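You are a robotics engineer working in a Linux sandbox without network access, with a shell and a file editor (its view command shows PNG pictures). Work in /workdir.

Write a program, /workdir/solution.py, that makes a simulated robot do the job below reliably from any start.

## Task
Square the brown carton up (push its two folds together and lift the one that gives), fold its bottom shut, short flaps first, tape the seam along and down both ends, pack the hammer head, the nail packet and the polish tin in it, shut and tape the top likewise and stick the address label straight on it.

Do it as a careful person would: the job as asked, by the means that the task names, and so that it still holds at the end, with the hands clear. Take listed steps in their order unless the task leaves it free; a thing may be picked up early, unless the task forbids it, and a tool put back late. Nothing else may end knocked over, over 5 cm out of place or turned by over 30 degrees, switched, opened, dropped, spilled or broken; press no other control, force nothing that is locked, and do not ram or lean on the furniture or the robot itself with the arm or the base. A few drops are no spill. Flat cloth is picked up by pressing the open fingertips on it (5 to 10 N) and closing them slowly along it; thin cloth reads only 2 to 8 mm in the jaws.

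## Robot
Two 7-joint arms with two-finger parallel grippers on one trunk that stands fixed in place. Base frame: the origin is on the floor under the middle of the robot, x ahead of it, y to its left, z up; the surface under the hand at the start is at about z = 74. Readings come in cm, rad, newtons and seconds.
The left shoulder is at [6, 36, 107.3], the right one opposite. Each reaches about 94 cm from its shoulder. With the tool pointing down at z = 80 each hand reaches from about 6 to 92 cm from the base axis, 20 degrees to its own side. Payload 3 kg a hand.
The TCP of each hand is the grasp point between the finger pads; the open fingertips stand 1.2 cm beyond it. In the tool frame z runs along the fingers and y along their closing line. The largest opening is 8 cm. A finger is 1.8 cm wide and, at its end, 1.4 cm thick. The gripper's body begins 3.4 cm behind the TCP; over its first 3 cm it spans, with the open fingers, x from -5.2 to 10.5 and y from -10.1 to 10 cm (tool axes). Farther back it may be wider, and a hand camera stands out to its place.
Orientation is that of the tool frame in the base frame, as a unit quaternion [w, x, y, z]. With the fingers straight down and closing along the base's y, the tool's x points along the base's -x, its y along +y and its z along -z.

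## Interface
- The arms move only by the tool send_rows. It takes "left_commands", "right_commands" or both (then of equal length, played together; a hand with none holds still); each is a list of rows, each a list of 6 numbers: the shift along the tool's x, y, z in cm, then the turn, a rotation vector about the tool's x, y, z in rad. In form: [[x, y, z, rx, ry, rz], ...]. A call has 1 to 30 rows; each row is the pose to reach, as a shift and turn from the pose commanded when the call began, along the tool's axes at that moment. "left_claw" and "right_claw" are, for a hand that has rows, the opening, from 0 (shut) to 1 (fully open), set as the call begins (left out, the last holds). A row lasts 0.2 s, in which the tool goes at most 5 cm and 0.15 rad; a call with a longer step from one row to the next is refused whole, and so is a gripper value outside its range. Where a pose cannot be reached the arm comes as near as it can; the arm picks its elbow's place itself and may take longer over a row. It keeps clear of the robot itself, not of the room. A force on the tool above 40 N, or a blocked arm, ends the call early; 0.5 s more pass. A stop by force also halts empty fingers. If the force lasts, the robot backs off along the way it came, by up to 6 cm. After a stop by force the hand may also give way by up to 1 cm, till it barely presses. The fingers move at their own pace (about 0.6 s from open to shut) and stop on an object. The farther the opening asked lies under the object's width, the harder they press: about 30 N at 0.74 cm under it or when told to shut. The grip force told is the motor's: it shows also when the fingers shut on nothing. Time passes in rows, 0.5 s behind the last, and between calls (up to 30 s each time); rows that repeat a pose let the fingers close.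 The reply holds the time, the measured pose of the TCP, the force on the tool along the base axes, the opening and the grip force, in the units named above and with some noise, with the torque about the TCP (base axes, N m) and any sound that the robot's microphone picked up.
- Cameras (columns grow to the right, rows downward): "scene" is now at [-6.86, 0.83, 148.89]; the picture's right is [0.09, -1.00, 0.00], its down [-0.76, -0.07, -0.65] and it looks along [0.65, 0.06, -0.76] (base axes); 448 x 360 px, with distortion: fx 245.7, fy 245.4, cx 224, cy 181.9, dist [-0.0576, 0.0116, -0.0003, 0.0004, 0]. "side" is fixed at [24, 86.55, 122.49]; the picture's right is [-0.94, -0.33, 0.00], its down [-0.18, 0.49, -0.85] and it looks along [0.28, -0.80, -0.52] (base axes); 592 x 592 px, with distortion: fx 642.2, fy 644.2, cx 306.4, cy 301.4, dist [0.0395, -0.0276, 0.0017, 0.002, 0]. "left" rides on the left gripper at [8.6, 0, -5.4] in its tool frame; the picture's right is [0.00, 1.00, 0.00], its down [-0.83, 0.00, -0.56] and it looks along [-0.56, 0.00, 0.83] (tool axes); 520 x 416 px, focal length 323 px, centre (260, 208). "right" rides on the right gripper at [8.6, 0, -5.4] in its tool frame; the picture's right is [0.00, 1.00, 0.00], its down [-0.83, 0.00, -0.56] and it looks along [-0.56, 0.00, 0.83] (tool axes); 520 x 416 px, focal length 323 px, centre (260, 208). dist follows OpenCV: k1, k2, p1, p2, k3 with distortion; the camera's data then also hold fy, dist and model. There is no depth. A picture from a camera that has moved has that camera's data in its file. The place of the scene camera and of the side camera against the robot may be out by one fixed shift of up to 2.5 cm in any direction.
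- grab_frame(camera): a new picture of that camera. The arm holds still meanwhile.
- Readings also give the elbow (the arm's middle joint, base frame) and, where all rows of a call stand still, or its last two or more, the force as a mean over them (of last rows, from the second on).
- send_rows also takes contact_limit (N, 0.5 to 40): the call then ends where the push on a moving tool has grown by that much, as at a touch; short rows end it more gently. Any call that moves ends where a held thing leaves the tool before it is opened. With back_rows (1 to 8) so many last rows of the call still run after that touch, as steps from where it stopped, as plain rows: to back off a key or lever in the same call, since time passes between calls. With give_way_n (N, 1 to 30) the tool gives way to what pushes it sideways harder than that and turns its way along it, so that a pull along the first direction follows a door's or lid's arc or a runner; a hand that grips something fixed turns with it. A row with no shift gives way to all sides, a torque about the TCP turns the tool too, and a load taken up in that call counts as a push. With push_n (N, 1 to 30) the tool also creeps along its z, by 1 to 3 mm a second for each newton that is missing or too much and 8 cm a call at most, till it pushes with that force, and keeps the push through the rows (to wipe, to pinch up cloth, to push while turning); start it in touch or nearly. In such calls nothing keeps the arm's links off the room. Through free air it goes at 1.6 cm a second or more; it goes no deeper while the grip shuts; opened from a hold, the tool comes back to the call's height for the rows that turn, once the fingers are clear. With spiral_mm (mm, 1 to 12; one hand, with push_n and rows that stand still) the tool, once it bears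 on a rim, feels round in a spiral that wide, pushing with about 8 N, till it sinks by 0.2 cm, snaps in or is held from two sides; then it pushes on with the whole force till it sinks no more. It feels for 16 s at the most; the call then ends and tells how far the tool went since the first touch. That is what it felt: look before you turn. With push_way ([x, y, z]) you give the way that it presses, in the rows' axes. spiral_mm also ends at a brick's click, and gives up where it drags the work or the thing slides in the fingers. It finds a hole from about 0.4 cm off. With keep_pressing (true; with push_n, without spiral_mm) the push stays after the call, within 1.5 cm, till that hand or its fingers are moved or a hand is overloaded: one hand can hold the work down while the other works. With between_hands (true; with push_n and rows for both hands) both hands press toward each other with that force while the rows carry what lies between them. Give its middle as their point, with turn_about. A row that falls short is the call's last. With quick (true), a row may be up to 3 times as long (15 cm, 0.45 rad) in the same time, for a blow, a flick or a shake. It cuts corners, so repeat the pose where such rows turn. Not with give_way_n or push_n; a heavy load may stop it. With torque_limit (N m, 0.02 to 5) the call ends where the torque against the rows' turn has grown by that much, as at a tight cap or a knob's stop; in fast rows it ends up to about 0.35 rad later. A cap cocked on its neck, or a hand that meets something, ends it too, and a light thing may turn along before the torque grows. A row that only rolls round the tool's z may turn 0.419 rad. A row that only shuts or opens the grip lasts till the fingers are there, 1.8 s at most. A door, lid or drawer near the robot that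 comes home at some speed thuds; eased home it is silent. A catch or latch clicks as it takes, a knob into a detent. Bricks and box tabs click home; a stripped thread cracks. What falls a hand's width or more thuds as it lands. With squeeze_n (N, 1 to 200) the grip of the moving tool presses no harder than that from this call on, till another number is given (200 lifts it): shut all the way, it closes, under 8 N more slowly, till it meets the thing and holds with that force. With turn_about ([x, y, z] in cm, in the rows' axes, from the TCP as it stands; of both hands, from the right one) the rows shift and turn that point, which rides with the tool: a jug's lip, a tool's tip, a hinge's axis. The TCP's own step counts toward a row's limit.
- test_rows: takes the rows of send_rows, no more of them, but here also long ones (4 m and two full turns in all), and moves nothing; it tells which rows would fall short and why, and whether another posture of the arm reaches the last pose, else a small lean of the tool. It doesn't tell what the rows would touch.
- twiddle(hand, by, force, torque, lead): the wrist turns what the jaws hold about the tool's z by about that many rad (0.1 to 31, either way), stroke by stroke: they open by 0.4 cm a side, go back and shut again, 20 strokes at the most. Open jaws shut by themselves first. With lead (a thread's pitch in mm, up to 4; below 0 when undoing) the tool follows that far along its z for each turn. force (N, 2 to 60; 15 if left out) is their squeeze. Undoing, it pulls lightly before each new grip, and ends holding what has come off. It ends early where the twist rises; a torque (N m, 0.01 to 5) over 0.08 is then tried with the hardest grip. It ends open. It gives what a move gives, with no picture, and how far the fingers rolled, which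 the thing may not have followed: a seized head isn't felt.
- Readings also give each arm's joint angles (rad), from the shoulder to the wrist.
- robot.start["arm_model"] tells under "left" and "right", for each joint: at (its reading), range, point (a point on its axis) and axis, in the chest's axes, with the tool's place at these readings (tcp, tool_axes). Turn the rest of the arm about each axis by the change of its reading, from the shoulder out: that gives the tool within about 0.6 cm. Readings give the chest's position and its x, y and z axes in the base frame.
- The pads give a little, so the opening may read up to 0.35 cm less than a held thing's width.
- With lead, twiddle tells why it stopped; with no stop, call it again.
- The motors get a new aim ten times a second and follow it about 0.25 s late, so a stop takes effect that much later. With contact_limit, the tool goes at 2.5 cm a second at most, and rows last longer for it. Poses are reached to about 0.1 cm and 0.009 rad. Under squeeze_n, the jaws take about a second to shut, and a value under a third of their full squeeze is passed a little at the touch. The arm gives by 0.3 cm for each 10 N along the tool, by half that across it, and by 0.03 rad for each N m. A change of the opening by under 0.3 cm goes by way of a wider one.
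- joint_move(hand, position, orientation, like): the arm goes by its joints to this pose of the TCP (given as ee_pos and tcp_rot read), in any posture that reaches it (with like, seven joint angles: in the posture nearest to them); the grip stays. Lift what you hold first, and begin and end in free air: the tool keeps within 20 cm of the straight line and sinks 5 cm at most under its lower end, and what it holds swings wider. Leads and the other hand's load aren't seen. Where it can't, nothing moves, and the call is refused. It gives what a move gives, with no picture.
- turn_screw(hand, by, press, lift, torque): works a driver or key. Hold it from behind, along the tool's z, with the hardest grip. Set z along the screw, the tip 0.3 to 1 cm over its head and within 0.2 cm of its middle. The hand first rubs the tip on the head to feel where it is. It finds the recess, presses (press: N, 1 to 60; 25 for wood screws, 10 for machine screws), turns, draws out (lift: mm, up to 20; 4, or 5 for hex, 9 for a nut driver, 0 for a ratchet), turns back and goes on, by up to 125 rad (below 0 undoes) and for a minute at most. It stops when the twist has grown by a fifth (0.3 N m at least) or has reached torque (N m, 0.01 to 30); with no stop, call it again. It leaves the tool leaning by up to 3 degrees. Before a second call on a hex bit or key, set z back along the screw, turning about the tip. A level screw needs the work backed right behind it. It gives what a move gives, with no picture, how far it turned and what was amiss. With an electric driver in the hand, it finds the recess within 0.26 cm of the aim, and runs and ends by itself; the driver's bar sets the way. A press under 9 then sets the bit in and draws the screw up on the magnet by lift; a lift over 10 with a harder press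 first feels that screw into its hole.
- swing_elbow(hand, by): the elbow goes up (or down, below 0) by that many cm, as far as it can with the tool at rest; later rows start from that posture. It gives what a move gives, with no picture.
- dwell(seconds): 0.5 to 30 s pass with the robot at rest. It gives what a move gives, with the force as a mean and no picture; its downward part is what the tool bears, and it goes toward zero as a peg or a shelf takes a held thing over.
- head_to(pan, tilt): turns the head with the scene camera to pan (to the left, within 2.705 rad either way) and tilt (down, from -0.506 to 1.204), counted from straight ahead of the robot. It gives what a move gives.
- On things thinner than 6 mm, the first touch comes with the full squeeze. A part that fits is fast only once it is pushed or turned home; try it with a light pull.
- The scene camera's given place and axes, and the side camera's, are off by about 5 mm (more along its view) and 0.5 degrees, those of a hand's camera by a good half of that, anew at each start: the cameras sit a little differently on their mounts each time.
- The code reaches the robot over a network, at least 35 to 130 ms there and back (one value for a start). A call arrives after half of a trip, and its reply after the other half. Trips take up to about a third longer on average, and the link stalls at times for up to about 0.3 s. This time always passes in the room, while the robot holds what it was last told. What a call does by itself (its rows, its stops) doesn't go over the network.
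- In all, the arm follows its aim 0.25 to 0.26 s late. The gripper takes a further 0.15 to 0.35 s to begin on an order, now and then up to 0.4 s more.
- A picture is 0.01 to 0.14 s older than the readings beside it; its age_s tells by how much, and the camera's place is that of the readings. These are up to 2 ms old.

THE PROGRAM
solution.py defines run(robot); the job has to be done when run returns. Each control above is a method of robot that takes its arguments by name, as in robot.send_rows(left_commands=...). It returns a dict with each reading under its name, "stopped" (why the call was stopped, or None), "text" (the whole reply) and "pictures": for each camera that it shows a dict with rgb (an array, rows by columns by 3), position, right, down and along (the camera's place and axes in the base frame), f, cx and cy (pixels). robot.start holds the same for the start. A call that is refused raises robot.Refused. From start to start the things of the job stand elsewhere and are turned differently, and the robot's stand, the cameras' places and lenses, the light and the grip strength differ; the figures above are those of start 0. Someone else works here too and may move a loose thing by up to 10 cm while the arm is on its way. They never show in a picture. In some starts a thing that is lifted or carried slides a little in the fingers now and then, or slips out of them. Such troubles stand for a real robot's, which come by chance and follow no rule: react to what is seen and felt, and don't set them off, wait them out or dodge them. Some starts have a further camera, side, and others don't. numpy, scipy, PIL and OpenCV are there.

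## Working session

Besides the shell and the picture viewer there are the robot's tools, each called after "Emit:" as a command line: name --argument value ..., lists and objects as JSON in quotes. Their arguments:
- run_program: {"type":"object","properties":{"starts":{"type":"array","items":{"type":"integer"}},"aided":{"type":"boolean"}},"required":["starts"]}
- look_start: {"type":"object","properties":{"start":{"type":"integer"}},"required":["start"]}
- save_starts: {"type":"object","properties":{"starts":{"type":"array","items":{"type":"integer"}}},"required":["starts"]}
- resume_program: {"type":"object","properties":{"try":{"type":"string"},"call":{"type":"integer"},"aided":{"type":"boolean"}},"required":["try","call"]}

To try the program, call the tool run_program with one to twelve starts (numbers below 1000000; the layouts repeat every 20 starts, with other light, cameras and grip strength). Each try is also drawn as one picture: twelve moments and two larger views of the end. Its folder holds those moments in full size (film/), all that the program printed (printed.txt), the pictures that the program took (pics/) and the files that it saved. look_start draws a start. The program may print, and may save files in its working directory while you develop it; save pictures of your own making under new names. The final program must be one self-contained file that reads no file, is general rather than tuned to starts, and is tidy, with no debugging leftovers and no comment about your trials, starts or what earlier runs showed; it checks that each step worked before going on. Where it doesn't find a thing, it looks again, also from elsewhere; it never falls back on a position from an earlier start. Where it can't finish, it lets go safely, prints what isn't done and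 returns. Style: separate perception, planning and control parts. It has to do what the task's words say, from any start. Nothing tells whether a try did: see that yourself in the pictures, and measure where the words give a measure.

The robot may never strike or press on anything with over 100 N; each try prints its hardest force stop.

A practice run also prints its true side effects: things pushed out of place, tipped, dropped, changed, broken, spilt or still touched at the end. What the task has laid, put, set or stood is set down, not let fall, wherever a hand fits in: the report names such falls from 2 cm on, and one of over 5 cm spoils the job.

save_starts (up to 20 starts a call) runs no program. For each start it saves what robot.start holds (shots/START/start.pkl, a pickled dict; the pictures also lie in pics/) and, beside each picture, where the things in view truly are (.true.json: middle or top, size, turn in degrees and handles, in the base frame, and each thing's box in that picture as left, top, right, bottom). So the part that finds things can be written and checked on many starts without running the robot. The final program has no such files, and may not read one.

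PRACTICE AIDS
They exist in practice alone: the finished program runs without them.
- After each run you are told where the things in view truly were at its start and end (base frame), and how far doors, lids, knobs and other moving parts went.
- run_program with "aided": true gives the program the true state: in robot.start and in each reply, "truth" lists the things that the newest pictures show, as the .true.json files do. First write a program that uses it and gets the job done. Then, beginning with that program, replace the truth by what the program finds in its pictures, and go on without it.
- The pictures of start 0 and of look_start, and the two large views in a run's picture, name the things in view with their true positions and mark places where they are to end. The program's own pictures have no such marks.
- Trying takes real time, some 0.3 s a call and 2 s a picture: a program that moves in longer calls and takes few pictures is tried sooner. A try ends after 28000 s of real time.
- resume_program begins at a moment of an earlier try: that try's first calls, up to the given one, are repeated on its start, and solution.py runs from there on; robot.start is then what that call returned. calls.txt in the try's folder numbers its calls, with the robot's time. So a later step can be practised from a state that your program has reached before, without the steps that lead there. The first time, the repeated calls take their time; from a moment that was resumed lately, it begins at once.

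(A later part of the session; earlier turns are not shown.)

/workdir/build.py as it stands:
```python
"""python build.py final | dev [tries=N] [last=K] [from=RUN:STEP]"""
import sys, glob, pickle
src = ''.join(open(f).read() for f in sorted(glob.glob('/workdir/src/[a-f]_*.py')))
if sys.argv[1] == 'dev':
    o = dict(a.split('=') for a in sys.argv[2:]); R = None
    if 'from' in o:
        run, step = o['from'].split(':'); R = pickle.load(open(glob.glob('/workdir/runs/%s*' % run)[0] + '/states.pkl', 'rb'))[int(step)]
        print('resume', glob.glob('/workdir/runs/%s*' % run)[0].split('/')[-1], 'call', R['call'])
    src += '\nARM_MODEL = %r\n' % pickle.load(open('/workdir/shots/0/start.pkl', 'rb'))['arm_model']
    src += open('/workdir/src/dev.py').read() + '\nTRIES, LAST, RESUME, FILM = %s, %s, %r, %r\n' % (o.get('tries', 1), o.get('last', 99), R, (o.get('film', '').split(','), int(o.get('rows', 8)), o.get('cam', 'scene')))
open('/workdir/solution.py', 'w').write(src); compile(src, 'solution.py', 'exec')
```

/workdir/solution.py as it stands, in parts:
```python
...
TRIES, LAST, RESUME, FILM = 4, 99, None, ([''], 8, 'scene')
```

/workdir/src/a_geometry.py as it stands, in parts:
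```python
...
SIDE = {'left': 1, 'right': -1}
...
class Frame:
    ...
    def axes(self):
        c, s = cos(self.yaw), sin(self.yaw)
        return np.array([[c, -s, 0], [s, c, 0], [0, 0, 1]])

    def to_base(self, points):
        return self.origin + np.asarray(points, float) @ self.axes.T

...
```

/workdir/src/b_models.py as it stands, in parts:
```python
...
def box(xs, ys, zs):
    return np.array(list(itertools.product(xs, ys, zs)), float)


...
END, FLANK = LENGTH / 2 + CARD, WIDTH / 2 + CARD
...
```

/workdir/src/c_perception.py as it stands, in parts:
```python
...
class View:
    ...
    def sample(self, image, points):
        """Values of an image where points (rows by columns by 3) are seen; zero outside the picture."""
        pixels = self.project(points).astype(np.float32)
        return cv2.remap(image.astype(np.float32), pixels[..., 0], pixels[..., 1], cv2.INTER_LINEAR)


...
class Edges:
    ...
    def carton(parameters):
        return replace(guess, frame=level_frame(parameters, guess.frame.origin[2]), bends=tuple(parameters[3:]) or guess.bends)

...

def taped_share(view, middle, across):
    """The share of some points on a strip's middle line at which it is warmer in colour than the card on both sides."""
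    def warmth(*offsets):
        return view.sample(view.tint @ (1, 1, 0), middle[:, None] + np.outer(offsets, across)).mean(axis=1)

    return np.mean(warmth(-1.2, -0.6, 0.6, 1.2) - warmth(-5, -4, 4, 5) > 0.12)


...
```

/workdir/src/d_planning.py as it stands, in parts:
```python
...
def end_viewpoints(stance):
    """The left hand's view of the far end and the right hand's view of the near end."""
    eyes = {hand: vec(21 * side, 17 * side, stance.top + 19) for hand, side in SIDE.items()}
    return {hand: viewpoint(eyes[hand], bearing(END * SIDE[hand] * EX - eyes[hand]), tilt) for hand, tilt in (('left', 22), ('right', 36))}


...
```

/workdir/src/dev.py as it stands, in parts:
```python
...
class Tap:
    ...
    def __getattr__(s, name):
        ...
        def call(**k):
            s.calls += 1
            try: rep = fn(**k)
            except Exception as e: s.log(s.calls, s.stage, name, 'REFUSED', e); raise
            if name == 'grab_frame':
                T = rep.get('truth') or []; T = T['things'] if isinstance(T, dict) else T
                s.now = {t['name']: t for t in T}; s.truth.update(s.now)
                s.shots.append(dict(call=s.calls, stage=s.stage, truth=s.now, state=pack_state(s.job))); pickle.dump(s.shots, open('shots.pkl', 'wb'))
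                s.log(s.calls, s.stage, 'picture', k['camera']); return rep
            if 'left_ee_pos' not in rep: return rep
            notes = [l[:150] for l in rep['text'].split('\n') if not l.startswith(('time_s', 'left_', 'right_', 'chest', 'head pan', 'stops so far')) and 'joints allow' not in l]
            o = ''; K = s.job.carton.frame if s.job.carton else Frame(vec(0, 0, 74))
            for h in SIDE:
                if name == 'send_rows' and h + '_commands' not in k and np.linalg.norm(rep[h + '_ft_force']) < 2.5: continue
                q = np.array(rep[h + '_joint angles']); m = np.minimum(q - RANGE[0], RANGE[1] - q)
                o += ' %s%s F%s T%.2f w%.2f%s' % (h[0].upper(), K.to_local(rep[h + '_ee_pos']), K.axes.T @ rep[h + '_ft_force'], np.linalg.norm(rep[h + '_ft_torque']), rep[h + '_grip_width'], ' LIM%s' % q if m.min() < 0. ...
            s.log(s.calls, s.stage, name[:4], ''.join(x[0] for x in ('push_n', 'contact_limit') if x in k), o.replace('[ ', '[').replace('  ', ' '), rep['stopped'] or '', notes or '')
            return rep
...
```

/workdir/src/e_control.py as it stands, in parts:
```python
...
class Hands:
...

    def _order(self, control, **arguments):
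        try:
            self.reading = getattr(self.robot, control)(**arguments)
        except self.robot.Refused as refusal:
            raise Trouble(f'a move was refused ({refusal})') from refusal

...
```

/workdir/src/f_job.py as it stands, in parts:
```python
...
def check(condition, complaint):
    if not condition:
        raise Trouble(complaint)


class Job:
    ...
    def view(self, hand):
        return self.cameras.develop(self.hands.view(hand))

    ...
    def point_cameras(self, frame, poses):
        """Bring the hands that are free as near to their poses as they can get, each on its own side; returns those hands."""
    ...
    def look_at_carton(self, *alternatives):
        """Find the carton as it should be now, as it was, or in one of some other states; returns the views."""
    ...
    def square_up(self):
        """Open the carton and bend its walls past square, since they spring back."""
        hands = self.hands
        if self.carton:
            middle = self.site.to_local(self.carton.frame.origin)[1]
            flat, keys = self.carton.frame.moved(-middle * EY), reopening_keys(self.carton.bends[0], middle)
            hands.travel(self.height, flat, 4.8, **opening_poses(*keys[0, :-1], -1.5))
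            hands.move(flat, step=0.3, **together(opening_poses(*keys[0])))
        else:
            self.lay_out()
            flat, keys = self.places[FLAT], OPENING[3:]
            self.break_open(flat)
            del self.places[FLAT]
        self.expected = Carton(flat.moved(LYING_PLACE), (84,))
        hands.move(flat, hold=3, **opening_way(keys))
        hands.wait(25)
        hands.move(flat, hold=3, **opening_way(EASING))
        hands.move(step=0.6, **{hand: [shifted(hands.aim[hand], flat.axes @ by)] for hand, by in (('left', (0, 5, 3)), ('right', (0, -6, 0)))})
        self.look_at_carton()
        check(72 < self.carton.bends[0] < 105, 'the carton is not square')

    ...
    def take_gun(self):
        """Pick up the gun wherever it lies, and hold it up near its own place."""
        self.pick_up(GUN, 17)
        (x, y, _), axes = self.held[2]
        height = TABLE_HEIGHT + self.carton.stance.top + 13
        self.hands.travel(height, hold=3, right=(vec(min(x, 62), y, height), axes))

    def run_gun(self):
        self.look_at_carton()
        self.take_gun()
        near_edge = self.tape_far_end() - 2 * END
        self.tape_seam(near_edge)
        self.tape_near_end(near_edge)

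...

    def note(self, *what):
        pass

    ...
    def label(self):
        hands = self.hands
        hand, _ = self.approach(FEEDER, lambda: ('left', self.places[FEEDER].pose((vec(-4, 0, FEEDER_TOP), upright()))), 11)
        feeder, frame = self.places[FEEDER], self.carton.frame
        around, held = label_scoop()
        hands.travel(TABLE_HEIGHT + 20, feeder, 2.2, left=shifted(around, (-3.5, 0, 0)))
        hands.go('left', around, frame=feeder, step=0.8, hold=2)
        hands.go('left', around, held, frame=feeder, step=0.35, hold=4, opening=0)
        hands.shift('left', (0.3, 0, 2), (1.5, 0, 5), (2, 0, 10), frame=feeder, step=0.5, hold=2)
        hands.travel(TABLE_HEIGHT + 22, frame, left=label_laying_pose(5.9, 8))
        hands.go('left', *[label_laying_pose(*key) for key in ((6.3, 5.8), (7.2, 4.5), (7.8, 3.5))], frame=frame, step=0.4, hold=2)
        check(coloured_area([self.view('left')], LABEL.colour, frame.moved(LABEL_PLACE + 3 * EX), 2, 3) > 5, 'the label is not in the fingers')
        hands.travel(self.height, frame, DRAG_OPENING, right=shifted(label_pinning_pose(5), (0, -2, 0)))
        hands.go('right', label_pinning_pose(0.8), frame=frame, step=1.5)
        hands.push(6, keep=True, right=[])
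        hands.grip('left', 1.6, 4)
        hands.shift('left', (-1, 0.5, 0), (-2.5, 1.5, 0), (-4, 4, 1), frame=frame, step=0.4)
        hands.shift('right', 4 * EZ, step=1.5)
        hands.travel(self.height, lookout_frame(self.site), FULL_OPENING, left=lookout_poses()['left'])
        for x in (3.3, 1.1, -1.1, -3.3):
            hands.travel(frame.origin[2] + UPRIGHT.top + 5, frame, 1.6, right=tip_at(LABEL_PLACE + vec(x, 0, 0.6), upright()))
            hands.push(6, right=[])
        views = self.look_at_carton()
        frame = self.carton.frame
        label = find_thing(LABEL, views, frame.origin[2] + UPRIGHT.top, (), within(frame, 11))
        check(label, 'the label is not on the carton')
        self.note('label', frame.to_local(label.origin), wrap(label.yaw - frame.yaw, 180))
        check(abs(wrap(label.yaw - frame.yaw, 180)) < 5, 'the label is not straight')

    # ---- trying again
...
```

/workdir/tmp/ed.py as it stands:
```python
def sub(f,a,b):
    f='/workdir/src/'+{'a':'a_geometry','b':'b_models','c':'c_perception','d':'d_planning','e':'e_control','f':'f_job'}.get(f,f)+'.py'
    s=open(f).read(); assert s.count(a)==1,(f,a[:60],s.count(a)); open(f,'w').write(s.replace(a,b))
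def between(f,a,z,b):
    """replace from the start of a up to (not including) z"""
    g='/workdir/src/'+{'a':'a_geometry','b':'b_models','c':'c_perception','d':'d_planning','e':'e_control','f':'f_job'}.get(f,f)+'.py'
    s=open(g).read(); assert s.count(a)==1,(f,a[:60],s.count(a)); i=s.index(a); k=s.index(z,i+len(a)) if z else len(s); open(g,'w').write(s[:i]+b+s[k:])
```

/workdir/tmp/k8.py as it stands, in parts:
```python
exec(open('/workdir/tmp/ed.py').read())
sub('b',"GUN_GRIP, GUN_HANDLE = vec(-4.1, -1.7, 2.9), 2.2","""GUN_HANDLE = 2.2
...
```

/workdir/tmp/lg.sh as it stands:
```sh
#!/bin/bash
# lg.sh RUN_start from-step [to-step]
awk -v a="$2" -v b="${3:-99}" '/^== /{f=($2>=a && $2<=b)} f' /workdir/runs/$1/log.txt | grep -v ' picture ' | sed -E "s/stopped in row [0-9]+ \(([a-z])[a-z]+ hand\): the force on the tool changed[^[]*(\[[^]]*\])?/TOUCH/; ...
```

```bash
cd /workdir; cat > tmp/e1.py <<'E'
exec(open('/workdir/tmp/ed.py').read())
between('c','def taped_share(',None,'''def shows_tape(view, middle, across):
    """At which of some points on a strip's middle line a view shows it unlike the card on both sides: redder, or glaring."""
    points = middle[:, None] + np.outer((-1.5, -0.8, 0.8, 1.5, -4.2, -3.4, 3.4, 4.2), across)
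    tints = view.sample(view.tint, points)
    unlike = tints[:, :4].mean(axis=1) - tints[:, 4:].mean(axis=1)
    return (view.sample(view.valid, points).min(axis=1) > 0.99) & (np.linalg.norm(unlike, axis=1) > 0.07) & (unlike[:, 0] > -0.02)


def taped_share(views, carton, end):
    """The share of the seam (0), or of its leg down the far (1) or the near (-1) end, that is seen to be taped."""
    frame, top = carton.frame, carton.stance.top
    strip = box((end * END,), (0,), top - np.arange(0.5, 3.9, 0.25)) if end else box(np.arange(-9.5, 9.6, 0.5), (0,), (top,))
    return np.any([shows_tape(view, frame.to_base(strip), frame.axes[:, 1]) for view in views], axis=0).mean()
''')
between('f','''        self.look_at_carton()
        for hand in self.point_cameras(self.carton.frame, end_viewpoints''','    def note(','''        views = self.look_at_carton()
        ends = {SIDE[hand]: self.view(hand) for hand in self.point_cameras(self.carton.frame, end_viewpoints(self.carton.stance))}
        shares = [taped_share([view], self.carton, end) for end, view in ends.items()] + [taped_share([*views, *ends.values()], self.carton, 0)]
        self.note('tape', np.round(shares, 2).tolist())
        check(min(shares) > 0.8, 'the tape does not run along the seam and down both ends')

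''')
sub('e','''    def _order(self''','''    def raise_elbow(self, hand):
        self._order('swing_elbow', hand=hand, by=30)

    def _order(self''')
sub('f','''        self.take_gun()
        near_edge''','''        self.take_gun()
        self.hands.raise_elbow('right')
        near_edge''')
sub('dev',"""' LIM%s' % q if m.min() < 0.12 else '')""","""' LIM%s' % q if m.min() < 0.12 else ' q%s e%s' % (q, np.array(rep[h + '_elbow'])) if JOINTS and h == 'right' else '')""")
s=open('/workdir/build.py').read()
s=s.replace("""'\\nTRIES, LAST, RESUME, FILM = %s, %s, %r, %r\\n' % (""","""'\\nJOINTS, TRIES, LAST, RESUME, FILM = %s, %s, %s, %r, %r\\n' % (o.get('joints', 0), """)
open('/workdir/build.py','w').write(s)
E
python tmp/e1.py; python build.py dev tries=1 last=6 joints=1 from=067_start113:6
```

```text
resume 067_start113 call 92
```

Emit:
resume_program --try "067_start113" --call 92 --aided true

```text
start 113: the program ran to its end; ended at 480 s after 63 calls; force stops 0; side effects: none; picture: runs/068_start113/film.png
truly, at the start (base frame, cm): brown carton middle [43.8, 7.4, 74.2], turned -115.0 degrees; hammer head middle [30.0, 27.4, 75.5], turned 92.0 degrees; brown carton inside top [40.2, 9.0, 81.3], turned -115.0 degrees; nail packet middle [33.5, 43.0, 75.4], turned -155.0 degrees; polish tin middle [26.4, -21.0, 75.6], turned -164.0 degrees; address label middle [46.4, 30.7, 81.5], turned -84.0 degrees; leaflet middle [77.1, -5.7, 87.3], turned -93.0 degrees; label feeder middle [50.2, 31.2, 77.7], turned -84.0 degrees; brown carton left top flap middle [52.0, 6.8, 74.8], turned to 0.0 degrees (shut 90.0, open 0.0); brown carton front top flap middle [51.1, 3.9, 74.2], turned to 0.0 degrees (shut 90.0, open 0.0); brown carton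 back top flap middle [45.3, -8.7, 75.1], turned to 0.0 degrees (shut 90.0, open 0.0); brown carton left wall middle [45.0, 10.1, 74.8], turned to 2.0 degrees (shut 90.0, open 0.0); brown carton back wall middle [37.9, -5.3, 75.1], turned to 178.0 degrees (shut 90.0, open 0.0); red tape gun middle [47.4, -26.6, 76.9], turned 10.0 degrees; brown carton left bottom flap middle [38.0, 13.4, 74.8], turned to 0.0 degrees (shut 90.0, open 0.0); brown carton front bottom flap middle [36.4, 10.8, 74.2], turned to 0.0 degrees (shut 90.0, open 0.0)
truly, at the end (base frame, cm): brown carton middle [45.8, 1.4, 85.6], turned 18.0 degrees; hammer head middle [30.0, 27.4, 75.5], turned 92.0 degrees; brown carton inside top [43.6, 8.2, 89.6], turned 18.0 degrees; nail packet middle [30.1, 37.1, 75.4], turned -155.0 degrees; polish tin middle [26.4, -21.0, 75.6], turned -164.0 degrees; address label middle [46.4, 30.7, 81.5], turned -84.0 degrees; brown carton right bottom flap middle [50.1, 10.5, 89.5], turned to 95.8 degrees (shut 90.0, open 0.0); brown carton left bottom flap middle [37.6, 6.1, 89.5], turned to 94.9 degrees (shut 90.0, open 0.0); brown carton right wall middle [53.6, 11.4, 85.6], turned to 87.3 degrees (shut 90.0, open 0.0); brown carton left wall middle [34.2, 5.2, 85.6], turned to 87.3 degrees (shut 90.0, open 0.0); brown carton front bottom flap middle [44.7, 4.8, 90.2], turned to 90.3 degrees (shut 90.0, open 0.0); brown carton back bottom flap middle [43.1, 11.8, 90.2], turned to 90.5 degrees (shut 90.0, open 0.0); brown carton back wall middle [42.0, 15.2, 85.6], turned to 92.7 degrees (shut 90.0, open 0.0); label feeder middle [50.2, 31.2, 77.7], turned -84.0 degrees; brown carton right top flap middle [53.6, 11.4, 77.9], turned to -0.0 degrees (shut 90.0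, open 0.0); brown carton left top flap middle [34.2, 5.2, 77.9], turned to 0.0 degrees (shut 90.0, open 0.0)
truly, parts that move: brown carton left top flap turns from 90 (shut) to 0 (open) degrees: 0 at the start, 0 to 0 on the way, 0 at the end; brown carton front top flap turns from 90 (shut) to 0 (open) degrees: 0 at the start, -0.5 to 1.1 on the way, 0.5 at the end; brown carton back top flap turns from 90 (shut) to 0 (open) degrees: 0 at the start, -0.2 to 1.4 on the way, 1.3 at the end; brown carton left wall turns from 90 (shut) to 0 (open) degrees: 2 at the start, 2 to 135 on the way, 87.3 at the end; brown carton back wall turns from 90 (shut) to 0 (open) degrees: 178 at the start, 45 to 178 on the way, 92.7 at the end; brown carton left bottom flap turns from 90 (shut) to 0 (open) degrees: 0 at the start, 0 to 156.7 on the way, 94.9 at the end; brown carton front bottom flap turns from 90 (shut) to 0 (open) degrees: 0 at the start, 0 to 90.5 on the way, 90.3 at the end; brown carton right bottom flap turns from 90 (shut) to 0 (open) degrees: -0 at the start, -0 to 158 on the way, 95.8 at the end
tape [1.0, 1.0, 1.0]
done 155
```

```bash
cd /workdir; W=260 tmp/lg.sh 068_start113 6 6 | sed -E 's/L\[[^R]*R/R/' | grep -v near | cut -c1-200 | head -70
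```

```text
== 6 shut and tape the bottom site (44.0,9.0,12.5)
93 s6 R[ 7.4 -12.6 24.8] F[-0.6 -0.4 0.6] T0.05 w0.98 q[-0.1 0.2 0.6 2.2 0.9 0.8 -2. ] e[19.6 -32.6 136.5] 
94 s6 R[ 7.6 -11. 21.7] F[-0.1 0. 0. ] T0.01 w0.98 q[-0.1 0.3 0.6 2.1 0.9 0.8 -2. ] e[22.2 -32.2 135.6] 
95 s6 c R[7.8 -3.5 19.4] F[2.2 0.2 6.4] T0.05 w0.94 q[0.1 0.4 0.6 2.1 0.9 0.6 -2. ] e[24.7 -30. 133. ] 
96 s6 R[7.6 -3.4 18.2] F[2. 4.3 6.3] T0.10 w0.96 q[0.1 0.5 0.6 2.1 1. 0.6 -2. ] e[25.7 -30. 132.7] 
97 s6 dwel R[7.6 -3.4 18.2] F[1.4 3.7 6.3] T0.09 w0.97 q[0.1 0.5 0.6 2.1 1. 0.6 -2. ] e[25.7 -30. 132.7] 
98 s6 p R[7.6 -3.4 17.8] F[-0.2 2.7 10.5] T0.07 w0.97 q[0.1 0.5 0.6 2.1 1. 0.6 -2. ] e[25.7 -29.9 132.5] 
99 s6 R[7.6 -3.6 17.8] F[-2.3 -0.7 12.2] T0.04 w0.97 q[0.1 0.5 0.6 2.1 1. 0.6 -2. ] e[25.6 -30.1 132.6] 
100 s6 R[7.7 -3.6 17.8] F[-2.7 0.7 11.3] T0.05 w0.97 q[0.1 0.5 0.6 2.1 1. 0.6 -2. ] e[25.6 -30.1 132.6] 
101 s6 R[7.7 -3.5 17.8] F[0.9 1.8 12.8] T0.06 w0.97 q[0.1 0.5 0.6 2.1 1. 0.6 -2. ] e[25.6 -30.1 132.6] 
102 s6 p R[7.6 -3.5 17.8] F[1.9 2.5 12.7] T0.05 w0.97 q[0.1 0.5 0.6 2.1 1. 0.6 -2. ] e[25.7 -30. 133. ] 
103 s6 R[10.4 -11.4 25.5] F[0.2 -0.5 0. ] T0.01 w0.98 q[-0.1 0.3 0.6 2. 0.9 0.8 -1.9] e[22.1 -32.4 135.4] 
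104 s6 R[ 8.4 -17.5 32.6] F[0.2 0.3 0.1] T0.02 w7.99 q[0. 0.1 0.5 2. 0.1 1.1 -1.6] e[16.4 -31.7 137.9] 
 carton (44.0,8.1,17.6) [90 90 90] true (44.0,8.1,14.9) bbf=90 btf=1 bw=93 fbf=90 ftf=0 lbf=95 ltf=0 lw=87 rbf=96 rw=87
106 s6 R[-11.4 -44.6 18.9] F[-0.2 -0.4 0.2] T0.02 w7.99 q[-0.3 -0.2 0.3 2.7 0.1 0.6 -0.4] e[ 8.8 -34.5 139.9] 
 found tape gun (50.0,-35.0,13.3) [([49.9, -35.0], 13.0, 0)]
108 s6 R[-11.3 -44.4 6.5] F[-0.1 0.6 -0.8] T0.02 w4.59 q[-0.4 0.2 0.4 2.8 0.2 -0.1 -0.5] e[21.2 -39. 135.9] 
109 s6 c R[-11.5 -44.2 2.2] F[-0.2 -0.2 -0.1] T0.02 w4.59 q[-0.3 0.4 0.3 2.8 0.2 -0.3 -0.5] e[25.9 -40.3 133. ] 
110 s6 R[-11.6 -44.2 2.2] F[0.2 -1.7 -0.8] T0.31 w2.18 q[-0.3 0.4 0.3 2.8 0.2 -0.3 -0.5] e[25.8 -40.2 132.9] 
111 s6 R[-11.4 -44.4 29.3] F[-0.6 -0.2 -4.2] T0.30 w2.18 q[-0.6 -0.6 0.6 2.7 0.6 0.8 -0.7] e[-0.6 -25.8 137.3] 
112 s6 swin R[-11.4 -44.4 29.3] F[0. 0. -3.9] T0.30 w2.18 q[-0.5 -0.6 0.5 2.7 0.5 0.7 -0.6] e[-0.7 -27.1 138.2] ['right hand out of reach, approached as far as the arm can: row 1']
113 s6 R[16.2 0.6 30. ] F[0.3 -0.2 -4.9] T0.10 w2.18 q[-0.1 0.7 0.8 1.7 1.1 0.9 1.1] e[31.5 -32.7 127.3] 
114 s6 c R[14.6 0.6 30.2] F[1.9 -0.3 -4.5] T0.16 w2.18 q[-0.1 0.7 0.8 1.7 1.1 0.9 1. ] e[30.4 -33. 128.3] TOUCH
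115 s6 R[14.2 0.6 30. ] F[5.6 -0.2 -4.5] T0.92 w2.24 q[-0.1 0.7 0.8 1.8 1.1 0.9 1. ] e[30.5 -33.3 128.4] 
116 s6 R[14.2 0.7 31.2] F[5.8 -0.6 -4. ] T0.91 w2.24 q[-0.1 0.6 0.8 1.7 1.1 0.9 1. ] e[30. -33.4 129.2] ['rip']
117 s6 R[14.2 0.8 32.5] F[5.6 -0.1 -4.5] T0.89 w2.24 q[-0.1 0.6 0.8 1.7 1.1 0.9 1. ] e[29.6 -33.4 129.5] 
118 s6 R[14.3 0.7 33.8] F[2.6 0.2 -5. ] T0.70 w2.24 q[-0.1 0.6 0.8 1.7 1.1 1. 1.1] e[29.4 -33.4 130.3] ['rip']
119 s6 R[14.1 0.7 33.8] F[5.2 0. -3.9] T0.95 w2.24 q[-0.2 0.6 0.8 1.7 1.1 1. 1.1] e[29.1 -33.4 130.4] 
120 s6 R[12.1 0.9 36.4] F[-0.4 -0.4 -4. ] T0.13 w2.20 q[-0.2 0.5 0.9 1.8 1.2 1. 1. ] e[26.8 -33.5 132.5] 
121 s6 R[11.5 0.8 36.2] F[0.1 0.2 -4.5] T0.11 w2.20 q[-0.2 0.5 0.9 1.8 1.2 1. 1. ] e[26.4 -33.9 132.7] 
122 s6 p R[11.5 0.9 36. ] F[1.1 -0.1 3.5] T0.18 w2.20 q[-0.2 0.5 0.9 1.8 1.2 1. 1. ] e[26.6 -33.9 132.6] ['rip']
123 s6 p R[9.3 0.8 36. ] F[-0.1 0.6 2.6] T0.11 w2.20 q[-0.3 0.4 0.9 1.9 1.3 1. 0.9] e[24.4 -34.2 134. ] ['rip']
124 s6 p R[6.8 0.8 36. ] F[0.4 0.6 3.1] T0.18 w2.20 q[-0.3 0.3 1. 2. 1.3 1. 0.9] e[22.4 -34. 135.2] ['rip']
125 s6 R[6.8 0.8 36. ] F[-0.4 -0.4 4.6] T0.20 w2.20 q[-0.3 0.3 1. 2. 1.3 1. 0.9] e[22.4 -34. 135.2] 
126 s6 p R[6.8 0.7 36. ] F[0.3 -0.6 4.2] T0.27 w2.20 q[-0.3 0.3 1. 2. 1.3 1. 0.9] e[22.4 -34. 135.2] 
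127 s6 p R[-6. 0.7 35.8] F[1.3 -0.8 3.4] T0.30 w2.20 q[-0.4 -0.3 1. 2.5 1.8 1.3 0.5] e[ 5.6 -28.5 139.1] ['rip, rip, rip, rip, rip']
128 s6 p R[-20.4 0.8 32.1] F[-0.3 0.2 2.7] T0.54 w2.20 q[0. -0.7 0.8 2.9 2.2 1.4 0. ] e[-11.6 -30.3 134.2] ['rip, rip, rip, rip']
129 s6 p R[-20.4 0.8 32.1] F[0.1 0.1 3.1] T0.52 w2.20 q[0. -0.7 0.8 2.9 2.2 1.4 0. ] e[-11.6 -30.3 134.2] 
130 s6 R[-27.9 0.8 25.7] F[0.3 0.6 -4.1] T0.25 w2.20 LIM[1.8 -0.6 -0.9 3. 2.3 0.8 -1.2] ["right hand out of reach, approached as far as the arm can: row 30 (row 30: the arm would meet the robot's body
131 s6 R[-27.9 0.8 25.6] F[0.4 -0. -4.5] T0.30 w2.20 LIM[1.8 -0.6 -0.9 3. 2.3 0.8 -1.2] 
132 s6 c R[-27. 0.8 25.5] F[0.2 0.9 -4.8] T0.32 w2.20 LIM[1.8 -0.6 -0.9 3. 2.3 0.8 -1.1] TOUCH
133 s6 R[-27.1 0.7 24.8] F[-4.6 -0.2 -2.9] T0.70 w2.20 LIM[1.8 -0.6 -1. 3. 2.3 0.8 -1.2] 
134 s6 R[-27. 0.7 24.8] F[-4.4 1.3 -4.6] T0.76 w2.20 LIM[1.8 -0.6 -1. 3. 2.3 0.8 -1.2] 
135 s6 R[-27. 0.7 25.5] F[-4.1 1.4 -4.1] T0.80 w2.20 LIM[1.8 -0.6 -0.9 3. 2.3 0.8 -1.1] 
136 s6 R[-27. 0.7 23.8] F[-5.5 0.3 -3.3] T0.68 w2.23 LIM[1.8 -0.5 -1. 3. 2.3 0.9 -1.2] ['rip']
137 s6 R[-27. 0.8 22.1] F[-5.3 0.3 -3.2] T0.73 w2.23 LIM[1.9 -0.4 -1. 3. 2.3 1. -1.2] ['rip']
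138 s6 R[-24.2 0.7 26.1] F[-2.9 0.7 -4. ] T0.69 w2.23 q[1.8 -0.6 -1. 2.9 2.2 0.7 -0.8] e[16.4 -48.3 135.9] 
139 s6 R[-21.6 0.8 28.1] F[-4. -0.2 -5. ] T0.72 w2.23 q[1.9 -0.7 -1. 2.9 2.1 0.6 -0.5] e[17.1 -49.6 134.5] ['rip']
140 s6 R[-20.7 0.7 28.8] F[-3.9 -0.2 -3.6] T0.81 w2.23 q[1.9 -0.7 -1. 2.8 2. 0.5 -0.4] e[17.8 -49.8 134.6] ['snap']
141 s6 R[1. -3.2 38.4] F[-0.8 -0.5 -4.5] T0.19 w2.23 q[2.1 -0.6 -1.4 2.3 1.2 0.7 0.7] e[21.3 -45.7 134.4] 
142 s6 R[-11.4 -44.3 4.2] F[-0.5 0.1 -3.3] T0.31 w2.19 LIM[2.5 -0.4 -2.9 2.6 -1.6 -0. 1. ] 
143 s6 c R[-11.4 -44.3 2.5] F[-1.3 -0. -1.2] T0.37 w2.19 q[2.4 -0.5 -2.7 2.5 -1.8 0.1 1.1] e[23.8 -48.7 131.6] TOUCH
144 s6 R[-11.4 -44.2 2.4] F[0.9 0.1 -0.3] T0.05 w3.21 q[2.4 -0.5 -2.7 2.5 -1.8 0.1 1.1] e[23.9 -48.6 131.5] 
145 s6 R[-11.4 -44.2 16.4] F[-0.2 -1.2 -0.4] T0.03 w3.21 q[1.1 -0.4 -1.3 2.8 -0.9 0.4 0.3] e[ 8.2 -49.1 137.4] 
146 s6 R[-11.4 -44.2 19.2] F[0.8 0.4 -0.3] T0.02 w8.01 q[1.1 -0.5 -1.2 2.7 -0.7 0.8 0.2] e[ 7.5 -50.3 136.6] 
 found tape gun (50.2,-34.9,13.2) [([50.1, -34.9], 13.0, 0)]
148 s6 L[-0.1 8.1 21. ] F[-0.6 -1.1 0.2] T0.04 w6.43 
149 s6 R[ 6.6 -17.8 32.8] F[-0.1 0.1 0.7] T0.03 w8.01 q[2.3 -0.7 -1.6 1.9 -0.6 1.2 -1.2] e[25.1 -45.1 132.3] 
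150 s6 join R[ 6.6 -17.8 32.8] F[-0.5 0.3 0.5] T0.03 w8.01 q[-0.1 0.1 0.6 2. 0.1 1.1 -1.6] e[16.4 -32.3 138.1] 
 carton (44.2,8.3,17.3) [90 90 90] true (43.9,8.3,15.4) bbf=90 btf=1 bw=93 fbf=90 ftf=0 lbf=95 ltf=0 lw=87 rbf=96 rw=87
153 s6 R[-16.1 -9.9 30.3] F[0.4 -0.3 0.3] T0.04 w8.01 q[0.1 -0.6 0.8 2.6 0.5 1.1 -0.8] e[-7.6 -31. 136.5] 
 NOTE tape [1.0, 1.0, 1.0]
```

```bash
cd /workdir; cat tmp/m1.py; cat tmp/dry.py | head -60; grep -h "meet the robot" runs/068_start113/log.txt | cut -c 200-; for r in 112 113 115 119 107; do grep -h "== 6" runs/067_start$r/log.txt; done
```

```text
exec(open('/workdir/tmp/post.py').read())
LAY=pickle.load(open('/workdir/tmp/layouts.pkl','rb')); S0=pickle.load(open('/workdir/shots/0/start.pkl','rb'))
class Bot: start=S0; Refused=ValueError
for k in map(int,sys.argv[1:]):
    j=Job(Bot); P=LAY[k]; d=P['d']; j.places={THINGS[n]:Frame(vec(*P[n][0],74),P[n][1]) for n in THINGS if n in P and n!='address label'}
    j.table=np.float32(box((33.5+d[0],103+d[0]),(-50+d[1],66+d[1]),(0,))[[0,1,3,2],None,:2])
    W=seam_work(); r=j.choose_site(W,(-5,0,5,10,15),ITEMS); ob=Obstacles(j.parts(FLAT,*ITEMS))
    print(k,d.round(),fs(j.site),'%.2f'%r,'space %.2f'%(W.room(j.site,ob,j.table)/2.5),'support %.1f'%min(inside_table(j.table,c) for c in j.site.to_base(W.footprint)))
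    for t in (LEAFLET,FEEDER,GUN): print('    ',t.name,'%.1f'%Obstacles(j.places[t].place(t.bulk)).clearance(j.site.to_base(W.space)),end='')
    print()
    print('    ',[(h[0],'%.2f'%(j.arms[h].rehearse([j.site],w)[0][0]/.25),'%.2f'%ease(j.arms[h],[j.site],w,ob)[0]) for h,w in W.ways])
"""kinematic dry run of the Job with ideal perception: joint margins and clearances per step"""
exec(open('/workdir/tmp/post.py').read())
LAY=pickle.load(open('/workdir/tmp/layouts.pkl','rb')); S0=pickle.load(open('/workdir/shots/0/start.pkl','rb'))
TH={t.name:t for t in (HAMMER,PACKET,TIN,GUN,FEEDER,LEAFLET,FLAT)}
def check(c,complaint):
    if not c and ('free place' in complaint or 'gets at' in complaint): raise Trouble(complaint)
def segdist(a,b,c,d):
    t=np.linspace(0,1,7)[:,None]; A=a+(b-a)*t; B=c+(d-c)*t; return np.linalg.norm(A[:,None]-B[None],axis=2).min()
class Bot: start=S0; Refused=ValueError
class DryHands(Hands):
    def __init__(s,robot):
        super().__init__(robot); s.q={h:vec(*S0[h+'_joint angles']) for h in SIDE}; s.w={h:8. for h in SIDE}; s.rec={}; s.tag=''; s.rows=0; s.clear=True; s.trace=[]
    def note(s,key,v,extra=''):
        r=s.rec.setdefault(s.tag,{})
        if v<r.get(key,(99,))[0]: r[key]=(v,extra,s.where())
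    def where(s):
        f=sys._getframe()
        while f and not isinstance(f.f_locals.get('self'),Job): f=f.f_back
        if f.f_code.co_name in ('sweep','roll'): f=f.f_back
        return '%s:%d'%(f.f_code.co_name,f.f_lineno-f.f_code.co_firstlineno)
    def pose(s,h): return s.aim[h] if hasattr(s,'aim') else super().pose(h)
    def force(s,h): return s.job.carton.frame.axes@vec(5.2,0,0) if s.job.held and s.job.carton and s.job.roller()[1]<s.job.carton.stance.top else np.zeros(3)
    def torque(s,h): return np.zeros(3)
    def width(s,h): return s.w[h]
    def heard(s,x): return 'cut' if abs(s.aim['right'][1][2,0])>cos(42) else ''
    def wait(s,t): s.rows+=t*5
    def view(s,h): return None
    def unwind(s,h):
        s.q[h]=ik(h,*s.aim[h],Arm.EASY)[0] if s.job.always or np.abs(s.q[h][[2,4]]).max()>0.5 else s.q[h]
    def move(s,frame=BASE,step=4.5,swing=0.14,hold=1,opening=None,limits=None,**ways):
        W={h:[frame.pose(p) for p in w] for h,w in ways.items()}
        s.rows+=len(next(iter(s._paths(W,step,swing,hold).values())))+3
        paths=s._paths(W,3.0,0.12,1)
        for h in ways:
            if opening is not None: s.w[h]=opening
        fixed=Obstacles([p for t,F in s.job.places.items() if t in (LEAFLET,FEEDER) or t is GUN and not s.job.gunning for p in F.place(t.bulk)])
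        for k in range(len(next(iter(paths.values())))):
            for h in paths:
                s.aim[h]=paths[h][k]; q=globals()['step'](h,s.q[h],s.aim[h],2); m=margin(q); s.note(h[0].upper(),m.min(),'j%d%s'%(m.argmin()+1,'+' if q[m.argmin()]>RG[m.argmin()].mean() else '-'))
                if m.min()<-0.4: q=ik(h,*s.aim[h],Arm.EASY)[0]
                s.q[h]=q; s.trace.append((s.tag,h,q))
            if s.clear and k%2==0:
                B={h:[s.aim[h][0]+b@s.aim[h][1].T for b in hand_boxes(s.w[h])] for h in SIDE}
                if np.linalg.norm(s.aim['left'][0]-s.aim['right'][0])<38: s.note('hands',Obstacles(B['left']).clearance(hand_points(s.aim['right'],s.w['right'])))
                for h in paths: s.note('fixed',fixed.clearance(hand_points(s.aim[h],s.w[h])),h[0])
                if s.job.held and s.job.gunning: s.note('gun',fixed.clearance(s.aim['right'][0]+(cloud(GUN.bulk)-GUN_GRIP[0])@GUN_GRIP[1]@s.aim['right'][1].T))
                L={h:fkj(h,s.q[h])[3] for h in SIDE}; ch={h:[L[h][1],L[h][3],L[h][5],L[h][6],s.aim[h][0]-8*s.aim[h][1][:,2]] for h in SIDE}
                s.note('arms',min(segdist(a,b,c,d) for a,b in zip(ch['left'],ch['left'][1:]) for c,d in zip(ch['right'],ch['right'][1:]))-12)
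                for h in paths: s.note('links',min(fixed.clearance(np.linspace(ch[h][1],ch[h][2],5)),fixed.clearance(np.array(ch[h][2:4])),ch[h][2][2]-74,ch[h][3][2]-74)-6,h[0])
        return False
class DryJob(Job):
    always=False; gunning=False
    def view(s,h): return None
    def survey(self):
        self.photograph(SURVEY); P=LAY[self.k]; d=P['d']
        self.places={TH[n]:Frame(vec(*P[n][0],74),P[n][1]) for n in TH}; self.table=np.float32(box((33.5+d[0],103+d[0]),(-50+d[1],66+d[1]),(0,))[[0,1,3,2],None,:2])
    def find_again(s,t,v): return s.places[t]
    def look_at_carton(self,*a): self.look_out(); self.carton=self.expected or self.carton; self.expected=None; return []
    def pick_up(s,t,*a): s.gunning=t is GUN; return super().pick_up(t,*a)
    def look_out(s): r=super().look_out(); s.gunning=False; return r
an: row 30 (row 30: the arm would meet the robot's body; short by 0.7 cm and 0.017 rad)"]
== 6 shut and tape the bottom site (46.0,8.0,7.5)
== 6 shut and tape the bottom site (44.0,9.0,12.5)
== 6 shut and tape the bottom site (48.0,8.0,7.5)
== 6 shut and tape the bottom site (47.0,8.0,7.5)
== 6 shut and tape the bottom site (50.0,4.0,2.5)
```

```bash
cd /workdir; time python tmp/m1.py 12 13 15 19 7 11; grep -h "carton (" runs/067_start11[2359]/log.txt | awk 'NR%1==0' | cut -c1-75 | head -60
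```

```text
12 [-10.  -5.] (46.0,8.0,7.5) 0.08 space 0.08 support 11.3
     leaflet 0.8     label feeder 0.2     tape gun 2.2
     [('l', '0.74', '0.74'), ('r', '2.63', '2.63'), ('r', '0.22', '0.22'), ('l', '0.80', '0.80'), ('r', '2.55', '2.55'), ('r', '0.27', '0.27'), ('l', '0.91', '0.91'), ('r', '2.28', '2.28'), ('l', '1.18', '1.18'), ('r', '2.67', '2.67'), ('l', '1.16', '1.16'), ('r', '2.45', '2.45'), ('l', '1.18', '1.18'), ('r', '2.10', '2.10'), ('l', '0.95', '0.95')]
13 [-10. -10.] (44.0,9.0,12.5) 0.01 space 0.08 support 8.8
     leaflet 5.8     label feeder 0.2     tape gun 6.3
     [('l', '0.33', '0.33'), ('r', '2.70', '2.70'), ('r', '0.01', '0.01'), ('l', '0.46', '0.46'), ('r', '2.61', '2.61'), ('r', '0.12', '0.12'), ('l', '0.42', '0.42'), ('r', '2.34', '2.34'), ('l', '0.86', '0.86'), ('r', '2.70', '2.70'), ('l', '0.68', '0.68'), ('r', '2.54', '2.54'), ('l', '0.86', '0.86'), ('r', '1.93', '1.93'), ('l', '0.35', '0.35')]
15 [-10. -10.] (47.0,8.0,7.5) 0.27 space 0.39 support 12.3
     leaflet 2.3     label feeder 1.0     tape gun 4.8
     [('l', '0.86', '0.86'), ('r', '2.75', '2.75'), ('r', '0.27', '0.27'), ('l', '0.91', '0.91'), ('r', '2.66', '2.66'), ('r', '0.35', '0.35'), ('l', '1.04', '1.04'), ('r', '2.40', '2.40'), ('l', '1.27', '1.27'), ('r', '2.78', '2.78'), ('l', '1.27', '1.27'), ('r', '2.57', '2.57'), ('l', '1.27', '1.27'), ('r', '2.16', '2.16'), ('l', '1.07', '1.07')]
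19 [-10. -10.] (47.0,9.0,7.5) 0.29 space 0.29 support 12.3
     leaflet 0.7     label feeder 0.7     tape gun 5.8
     [('l', '0.83', '0.83'), ('r', '2.81', '2.81'), ('r', '0.34', '0.34'), ('l', '0.86', '0.86'), ('r', '2.73', '2.73'), ('r', '0.37', '0.37'), ('l', '1.02', '1.02'), ('r', '2.46', '2.46'), ('l', '1.24', '1.24'), ('r', '2.86', '2.86'), ('l', '1.24', '1.24'), ('r', '2.63', '2.63'), ('l', '1.24', '1.24'), ('r', '2.28', '2.28'), ('l', '1.03', '1.03')]
7 [ -5. -10.] (50.0,4.0,2.5) 0.12 space 0.12 support 10.8
     leaflet 3.0     label feeder 0.3     tape gun 2.2
     [('l', '1.52', '1.52'), ('r', '2.65', '2.65'), ('r', '0.20', '0.20'), ('l', '1.55', '1.55'), ('r', '2.57', '2.57'), ('r', '0.28', '0.28'), ('l', '1.75', '1.75'), ('r', '2.30', '2.30'), ('l', '1.84', '1.84'), ('r', '2.69', '2.69'), ('l', '1.84', '1.84'), ('r', '2.48', '2.48'), ('l', '1.84', '1.84'), ('r', '2.09', '2.09'), ('l', '1.48', '1.48')]
11 [ -5. -10.] (51.0,5.0,2.5) 0.37 space 0.62 support 11.8
     leaflet 1.6     label feeder 1.6     tape gun 2.8
     [('l', '1.60', '1.60'), ('r', '2.83', '2.83'), ('r', '0.37', '0.37'), ('l', '1.60', '1.60'), ('r', '2.74', '2.74'), ('r', '0.42', '0.42'), ('l', '1.84', '1.84'), ('r', '2.48', '2.48'), ('l', '1.91', '1.91'), ('r', '2.87', '2.87'), ('l', '1.91', '1.91'), ('r', '2.64', '2.64'), ('l', '1.91', '1.91'), ('r', '2.27', '2.27'), ('l', '1.66', '1.66')]
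   found brown carton (40.7,4.5,22.3) 
   found brown carton (40.6,4.8,22.2) 
   found brown carton (47.1,-2.5,-0.7) 
   found brown carton (47.1,-2.5,-0.6) 
   carton (47.4,-5.8,0.2) [84.] true (47.2,-5.9,-3.6) bbf=0 btf=0 bw=97 fbf
   carton (51.1,-5.0,-89.3) [ 3. -0.  0.] true (51.0,-5.0,-89.6) bbf=0 btf=
   carton (51.1,-5.0,-89.4) [ 3. -1. 95.] true (50.9,-5.0,-89.6) bbf=0 btf=
   carton (46.1,8.1,7.2) [ 1.  3. 97.] true (45.9,8.0,5.2) bbf=0 btf=-0 bw=
   carton (46.1,7.4,9.8) [90 90 90] true (46.0,7.6,9.6) bbf=90 btf=1 bw=92 
   carton (46.2,8.0,11.8) [90 90 90] true (46.0,8.0,10.4) bbf=90 btf=2 bw=9
   carton (46.2,8.0,12.4) [57. 57. 87.] true (46.0,8.0,10.4) bbf=90 btf=2 b
   carton (46.1,7.8,12.7) [90 90 90] true (46.0,7.9,10.4) bbf=90 btf=1 bw=9
   carton (46.1,8.2,13.1) [90 90 90] true (46.0,8.2,10.8) bbf=90 btf=2 bw=9
   carton (46.2,8.2,12.8) [57. 57. 88.] true (46.0,8.2,10.8) bbf=90 btf=2 b
   carton (46.2,7.9,13.2) [90 90 90] true (46.1,8.0,10.8) bbf=90 btf=0 bw=9
   carton (46.2,8.4,13.6) [90 90 90] true (46.2,8.4,11.6) bbf=90 btf=2 bw=9
   found brown carton (40.8,0.9,-24.6) 
   found brown carton (40.9,1.1,-24.8) 
   found brown carton (49.0,-3.0,-3.5) 
   found brown carton (49.0,-3.0,-3.5) 
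   carton (49.0,-6.4,-3.0) [82.] true (48.8,-6.3,-3.6) bbf=0 btf=0 bw=96 fb
   carton (52.9,-6.2,-91.7) [3. 0. 0.] true (52.8,-6.2,-92.0) bbf=0 btf=0 b
   carton (52.9,-6.3,-93.2) [ 1. -1. 95.] true (52.8,-6.2,-92.0) bbf=0 btf=
   carton (43.8,8.6,12.2) [-2.  4. 95.] true (43.5,8.8,10.1) bbf=-0 btf=-0 
   carton (44.2,7.8,15.7) [90 90 90] true (43.8,8.1,13.3) bbf=90 btf=0 bw=9
   carton (44.1,8.4,15.9) [90 90 90] true (43.8,8.3,13.7) bbf=90 btf=1 bw=9
   carton (44.1,8.4,16.0) [73. 57. 88.] true (43.8,8.3,13.7) bbf=90 btf=1 b
   carton (44.0,8.1,16.1) [90 90 90] true (43.9,8.2,13.4) bbf=90 btf=-1 bw=
   carton (43.9,8.2,16.3) [90 90 90] true (43.9,8.2,13.4) bbf=90 btf=-0 bw=
   carton (44.1,8.5,16.6) [90 90 90] true (43.8,8.4,13.7) bbf=90 btf=1 bw=9
   carton (44.1,8.4,16.3) [58. 57. 87.] true (43.8,8.4,13.7) bbf=90 btf=1 b
   carton (44.0,8.2,16.3) [90 90 90] true (43.9,8.2,13.7) bbf=90 btf=-1 bw=
   carton (44.1,8.6,16.3) [90 90 90] true (43.9,8.7,14.5) bbf=90 btf=1 bw=9
   found brown carton (46.5,-0.6,-54.3) 
   found brown carton (46.4,-0.5,-54.0) 
   found brown carton (46.1,4.0,-1.4) 
   found brown carton (46.2,4.0,-1.5) 
   carton (46.1,1.1,-0.3) [84.] true (46.0,1.0,-3.6) bbf=0 btf=0 bw=97 fbf=
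   carton (49.9,1.0,-89.1) [ 2. -0.  1.] true (50.0,0.9,-89.6) bbf=0 btf=0 
   carton (50.0,0.9,-90.0) [ 2. -0. 97.] true (50.0,1.0,-89.2) bbf=0 btf=0 
   carton (49.7,1.1,-89.9) [-1.  1. 96.] true (50.0,1.0,-89.2) bbf=0 btf=0 
   carton (47.9,8.1,6.3) [ 0.  1. 98.] true (47.8,8.0,4.8) bbf=0 btf=-0 bw=
   carton (48.1,7.0,11.9) [90 90 90] true (48.0,7.2,9.7) bbf=90 btf=1 bw=93
   carton (48.0,7.2,12.1) [90 90 90] true (48.0,7.1,9.6) bbf=90 btf=0 bw=93
   carton (48.0,7.1,12.1) [90 90 90] true (48.0,7.1,9.6) bbf=90 btf=-0 bw=9
   carton (48.1,7.4,11.3) [90 90 90] true (47.9,7.4,9.6) bbf=90 btf=2 bw=93
   carton (48.1,7.4,12.0) [56. 57. 86.] true (47.9,7.4,9.6) bbf=90 btf=2 bw
   carton (48.0,7.3,12.3) [90 90 90] true (48.0,7.2,9.6) bbf=90 btf=0 bw=93
   carton (48.1,7.6,12.5) [90 90 90] true (48.0,7.5,10.4) bbf=90 btf=2 bw=9
   found brown carton (41.0,2.0,0.3) 
   found brown carton (41.1,2.1,0.2) 
   found brown carton (46.8,-1.0,0.2) 
   found brown carton (46.8,-1.0,0.2) 
   carton (47.0,-4.3,1.1) [82.] true (46.7,-4.2,0.0) bbf=0 btf=0 bw=97 fbf=
   carton (50.8,-4.1,-89.7) [1. 0. 0.] true (50.9,-4.1,-89.2) bbf=0 btf=0 b
   carton (50.8,-4.1,-90.2) [ 1. -1. 96.] true (50.8,-4.1,-90.0) bbf=0 btf=
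   carton (46.7,7.8,5.7) [ 1.  3. 97.] true (46.6,8.0,4.8) bbf=-0 btf=-0 bw
   carton (46.8,7.2,11.1) [90 90 90] true (46.7,7.2,8.8) bbf=90 btf=1 bw=93
   carton (47.0,7.4,10.5) [90 90 90] true (46.8,7.4,9.2) bbf=90 btf=1 bw=93
   carton (46.9,7.3,11.1) [57. 57. 88.] true (46.8,7.4,9.2) bbf=90 btf=1 bw
real	1m7.780s
user	1m7.647s
sys	0m0.216s
```

```bash
cd /workdir; for r in 110 102 114 101 104 109; do echo $r; awk '/^== /{s=$2; if(s==6)print $NF} /^   carton/{if(s>=5) printf "%s:%s ", s, $2} END{print ""}' runs/067_start$r/log.txt; done
```

```text
110
5:(60.0,11.0,2.3) (60.0,11.0,2.5)
6:(60.3,10.5,7.0) 6:(59.9,10.8,5.4) 7:(59.8,10.8,5.4) 7:(60.2,11.0,4.5) 8:(59.9,10.9,3.3) 9:(60.0,11.3,3.9) 10:(60.2,11.0,4.8) 11:(60.1,11.1,4.0) 12:(60.1,10.9,5.5) 13:(60.2,10.8,4.4) 13:(60.2,10.8,4.4) 14:(60.3,10.9,4.4) 
102
5:(57.1,9.0,4.1) (57.0,9.0,5.0)
6:(57.1,8.3,6.4) 6:(57.0,8.8,7.0) 7:(57.1,8.8,6.8) 7:(57.2,9.0,5.9) 8:(57.0,9.1,6.3) 9:(57.0,9.7,6.7) 10:(57.0,9.5,6.7) 11:(57.0,9.5,6.7) 12:(57.1,9.3,7.7) 13:(57.2,9.2,7.2) 13:(57.2,9.3,7.0) 14:(57.2,9.3,7.2) 
114
5:(52.8,6.0,-92.4) 5:(49.9,9.9,6.6) (50.0,10.0,7.5)
6:(49.9,9.4,10.8) 6:(50.0,9.6,10.5) 7:(50.0,9.6,10.4) 7:(50.0,10.2,8.8) 8:(49.8,9.9,8.3) 9:(49.9,10.3,9.7) 10:(50.0,10.0,10.1) 11:(50.0,9.9,10.1) 11:(50.0,10.0,10.2) 12:(50.1,10.1,11.1) 13:(50.6,10.0,10.9) 13:(50.1,10.0,11.5) 14:(50.1,10.0,11.4) 
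101
5:(50.0,13.0,7.5) (50.0,13.0,10.0)
6:(50.2,12.1,13.4) 6:(50.2,12.6,13.3) 6:(50.3,12.6,13.5) 6:(50.2,12.4,14.0) 6:(50.1,12.8,13.9) 6:(50.2,12.8,13.7) 6:(50.2,12.6,14.0) 6:(50.2,13.0,14.3) 
104
5:(53.9,9.8,6.8) (54.0,10.0,7.5)
6:(54.1,9.0,10.0) 6:(53.8,9.5,10.0) 6:(53.8,9.6,10.4) 6:(54.0,9.4,10.6) 6:(54.0,9.7,11.3) 6:(54.1,9.7,11.1) 6:(54.1,9.5,11.1) 6:(54.1,9.8,11.8) 
109
5:(51.1,15.1,11.7) (51.0,15.0,12.5)
6:(51.3,14.5,15.8) 6:(51.2,15.0,16.0) 7:(51.1,15.0,16.2) 7:(51.1,15.0,14.3) 8:(51.2,15.0,14.5) 9:(51.2,15.6,15.6) 10:(51.3,15.2,15.6) 11:(51.3,15.2,15.7) 12:(51.3,15.3,16.0) 13:(51.5,14.9,17.8) 13:(51.6,14.8,16.4) 13:(51.6,14.9,18.0) 
```

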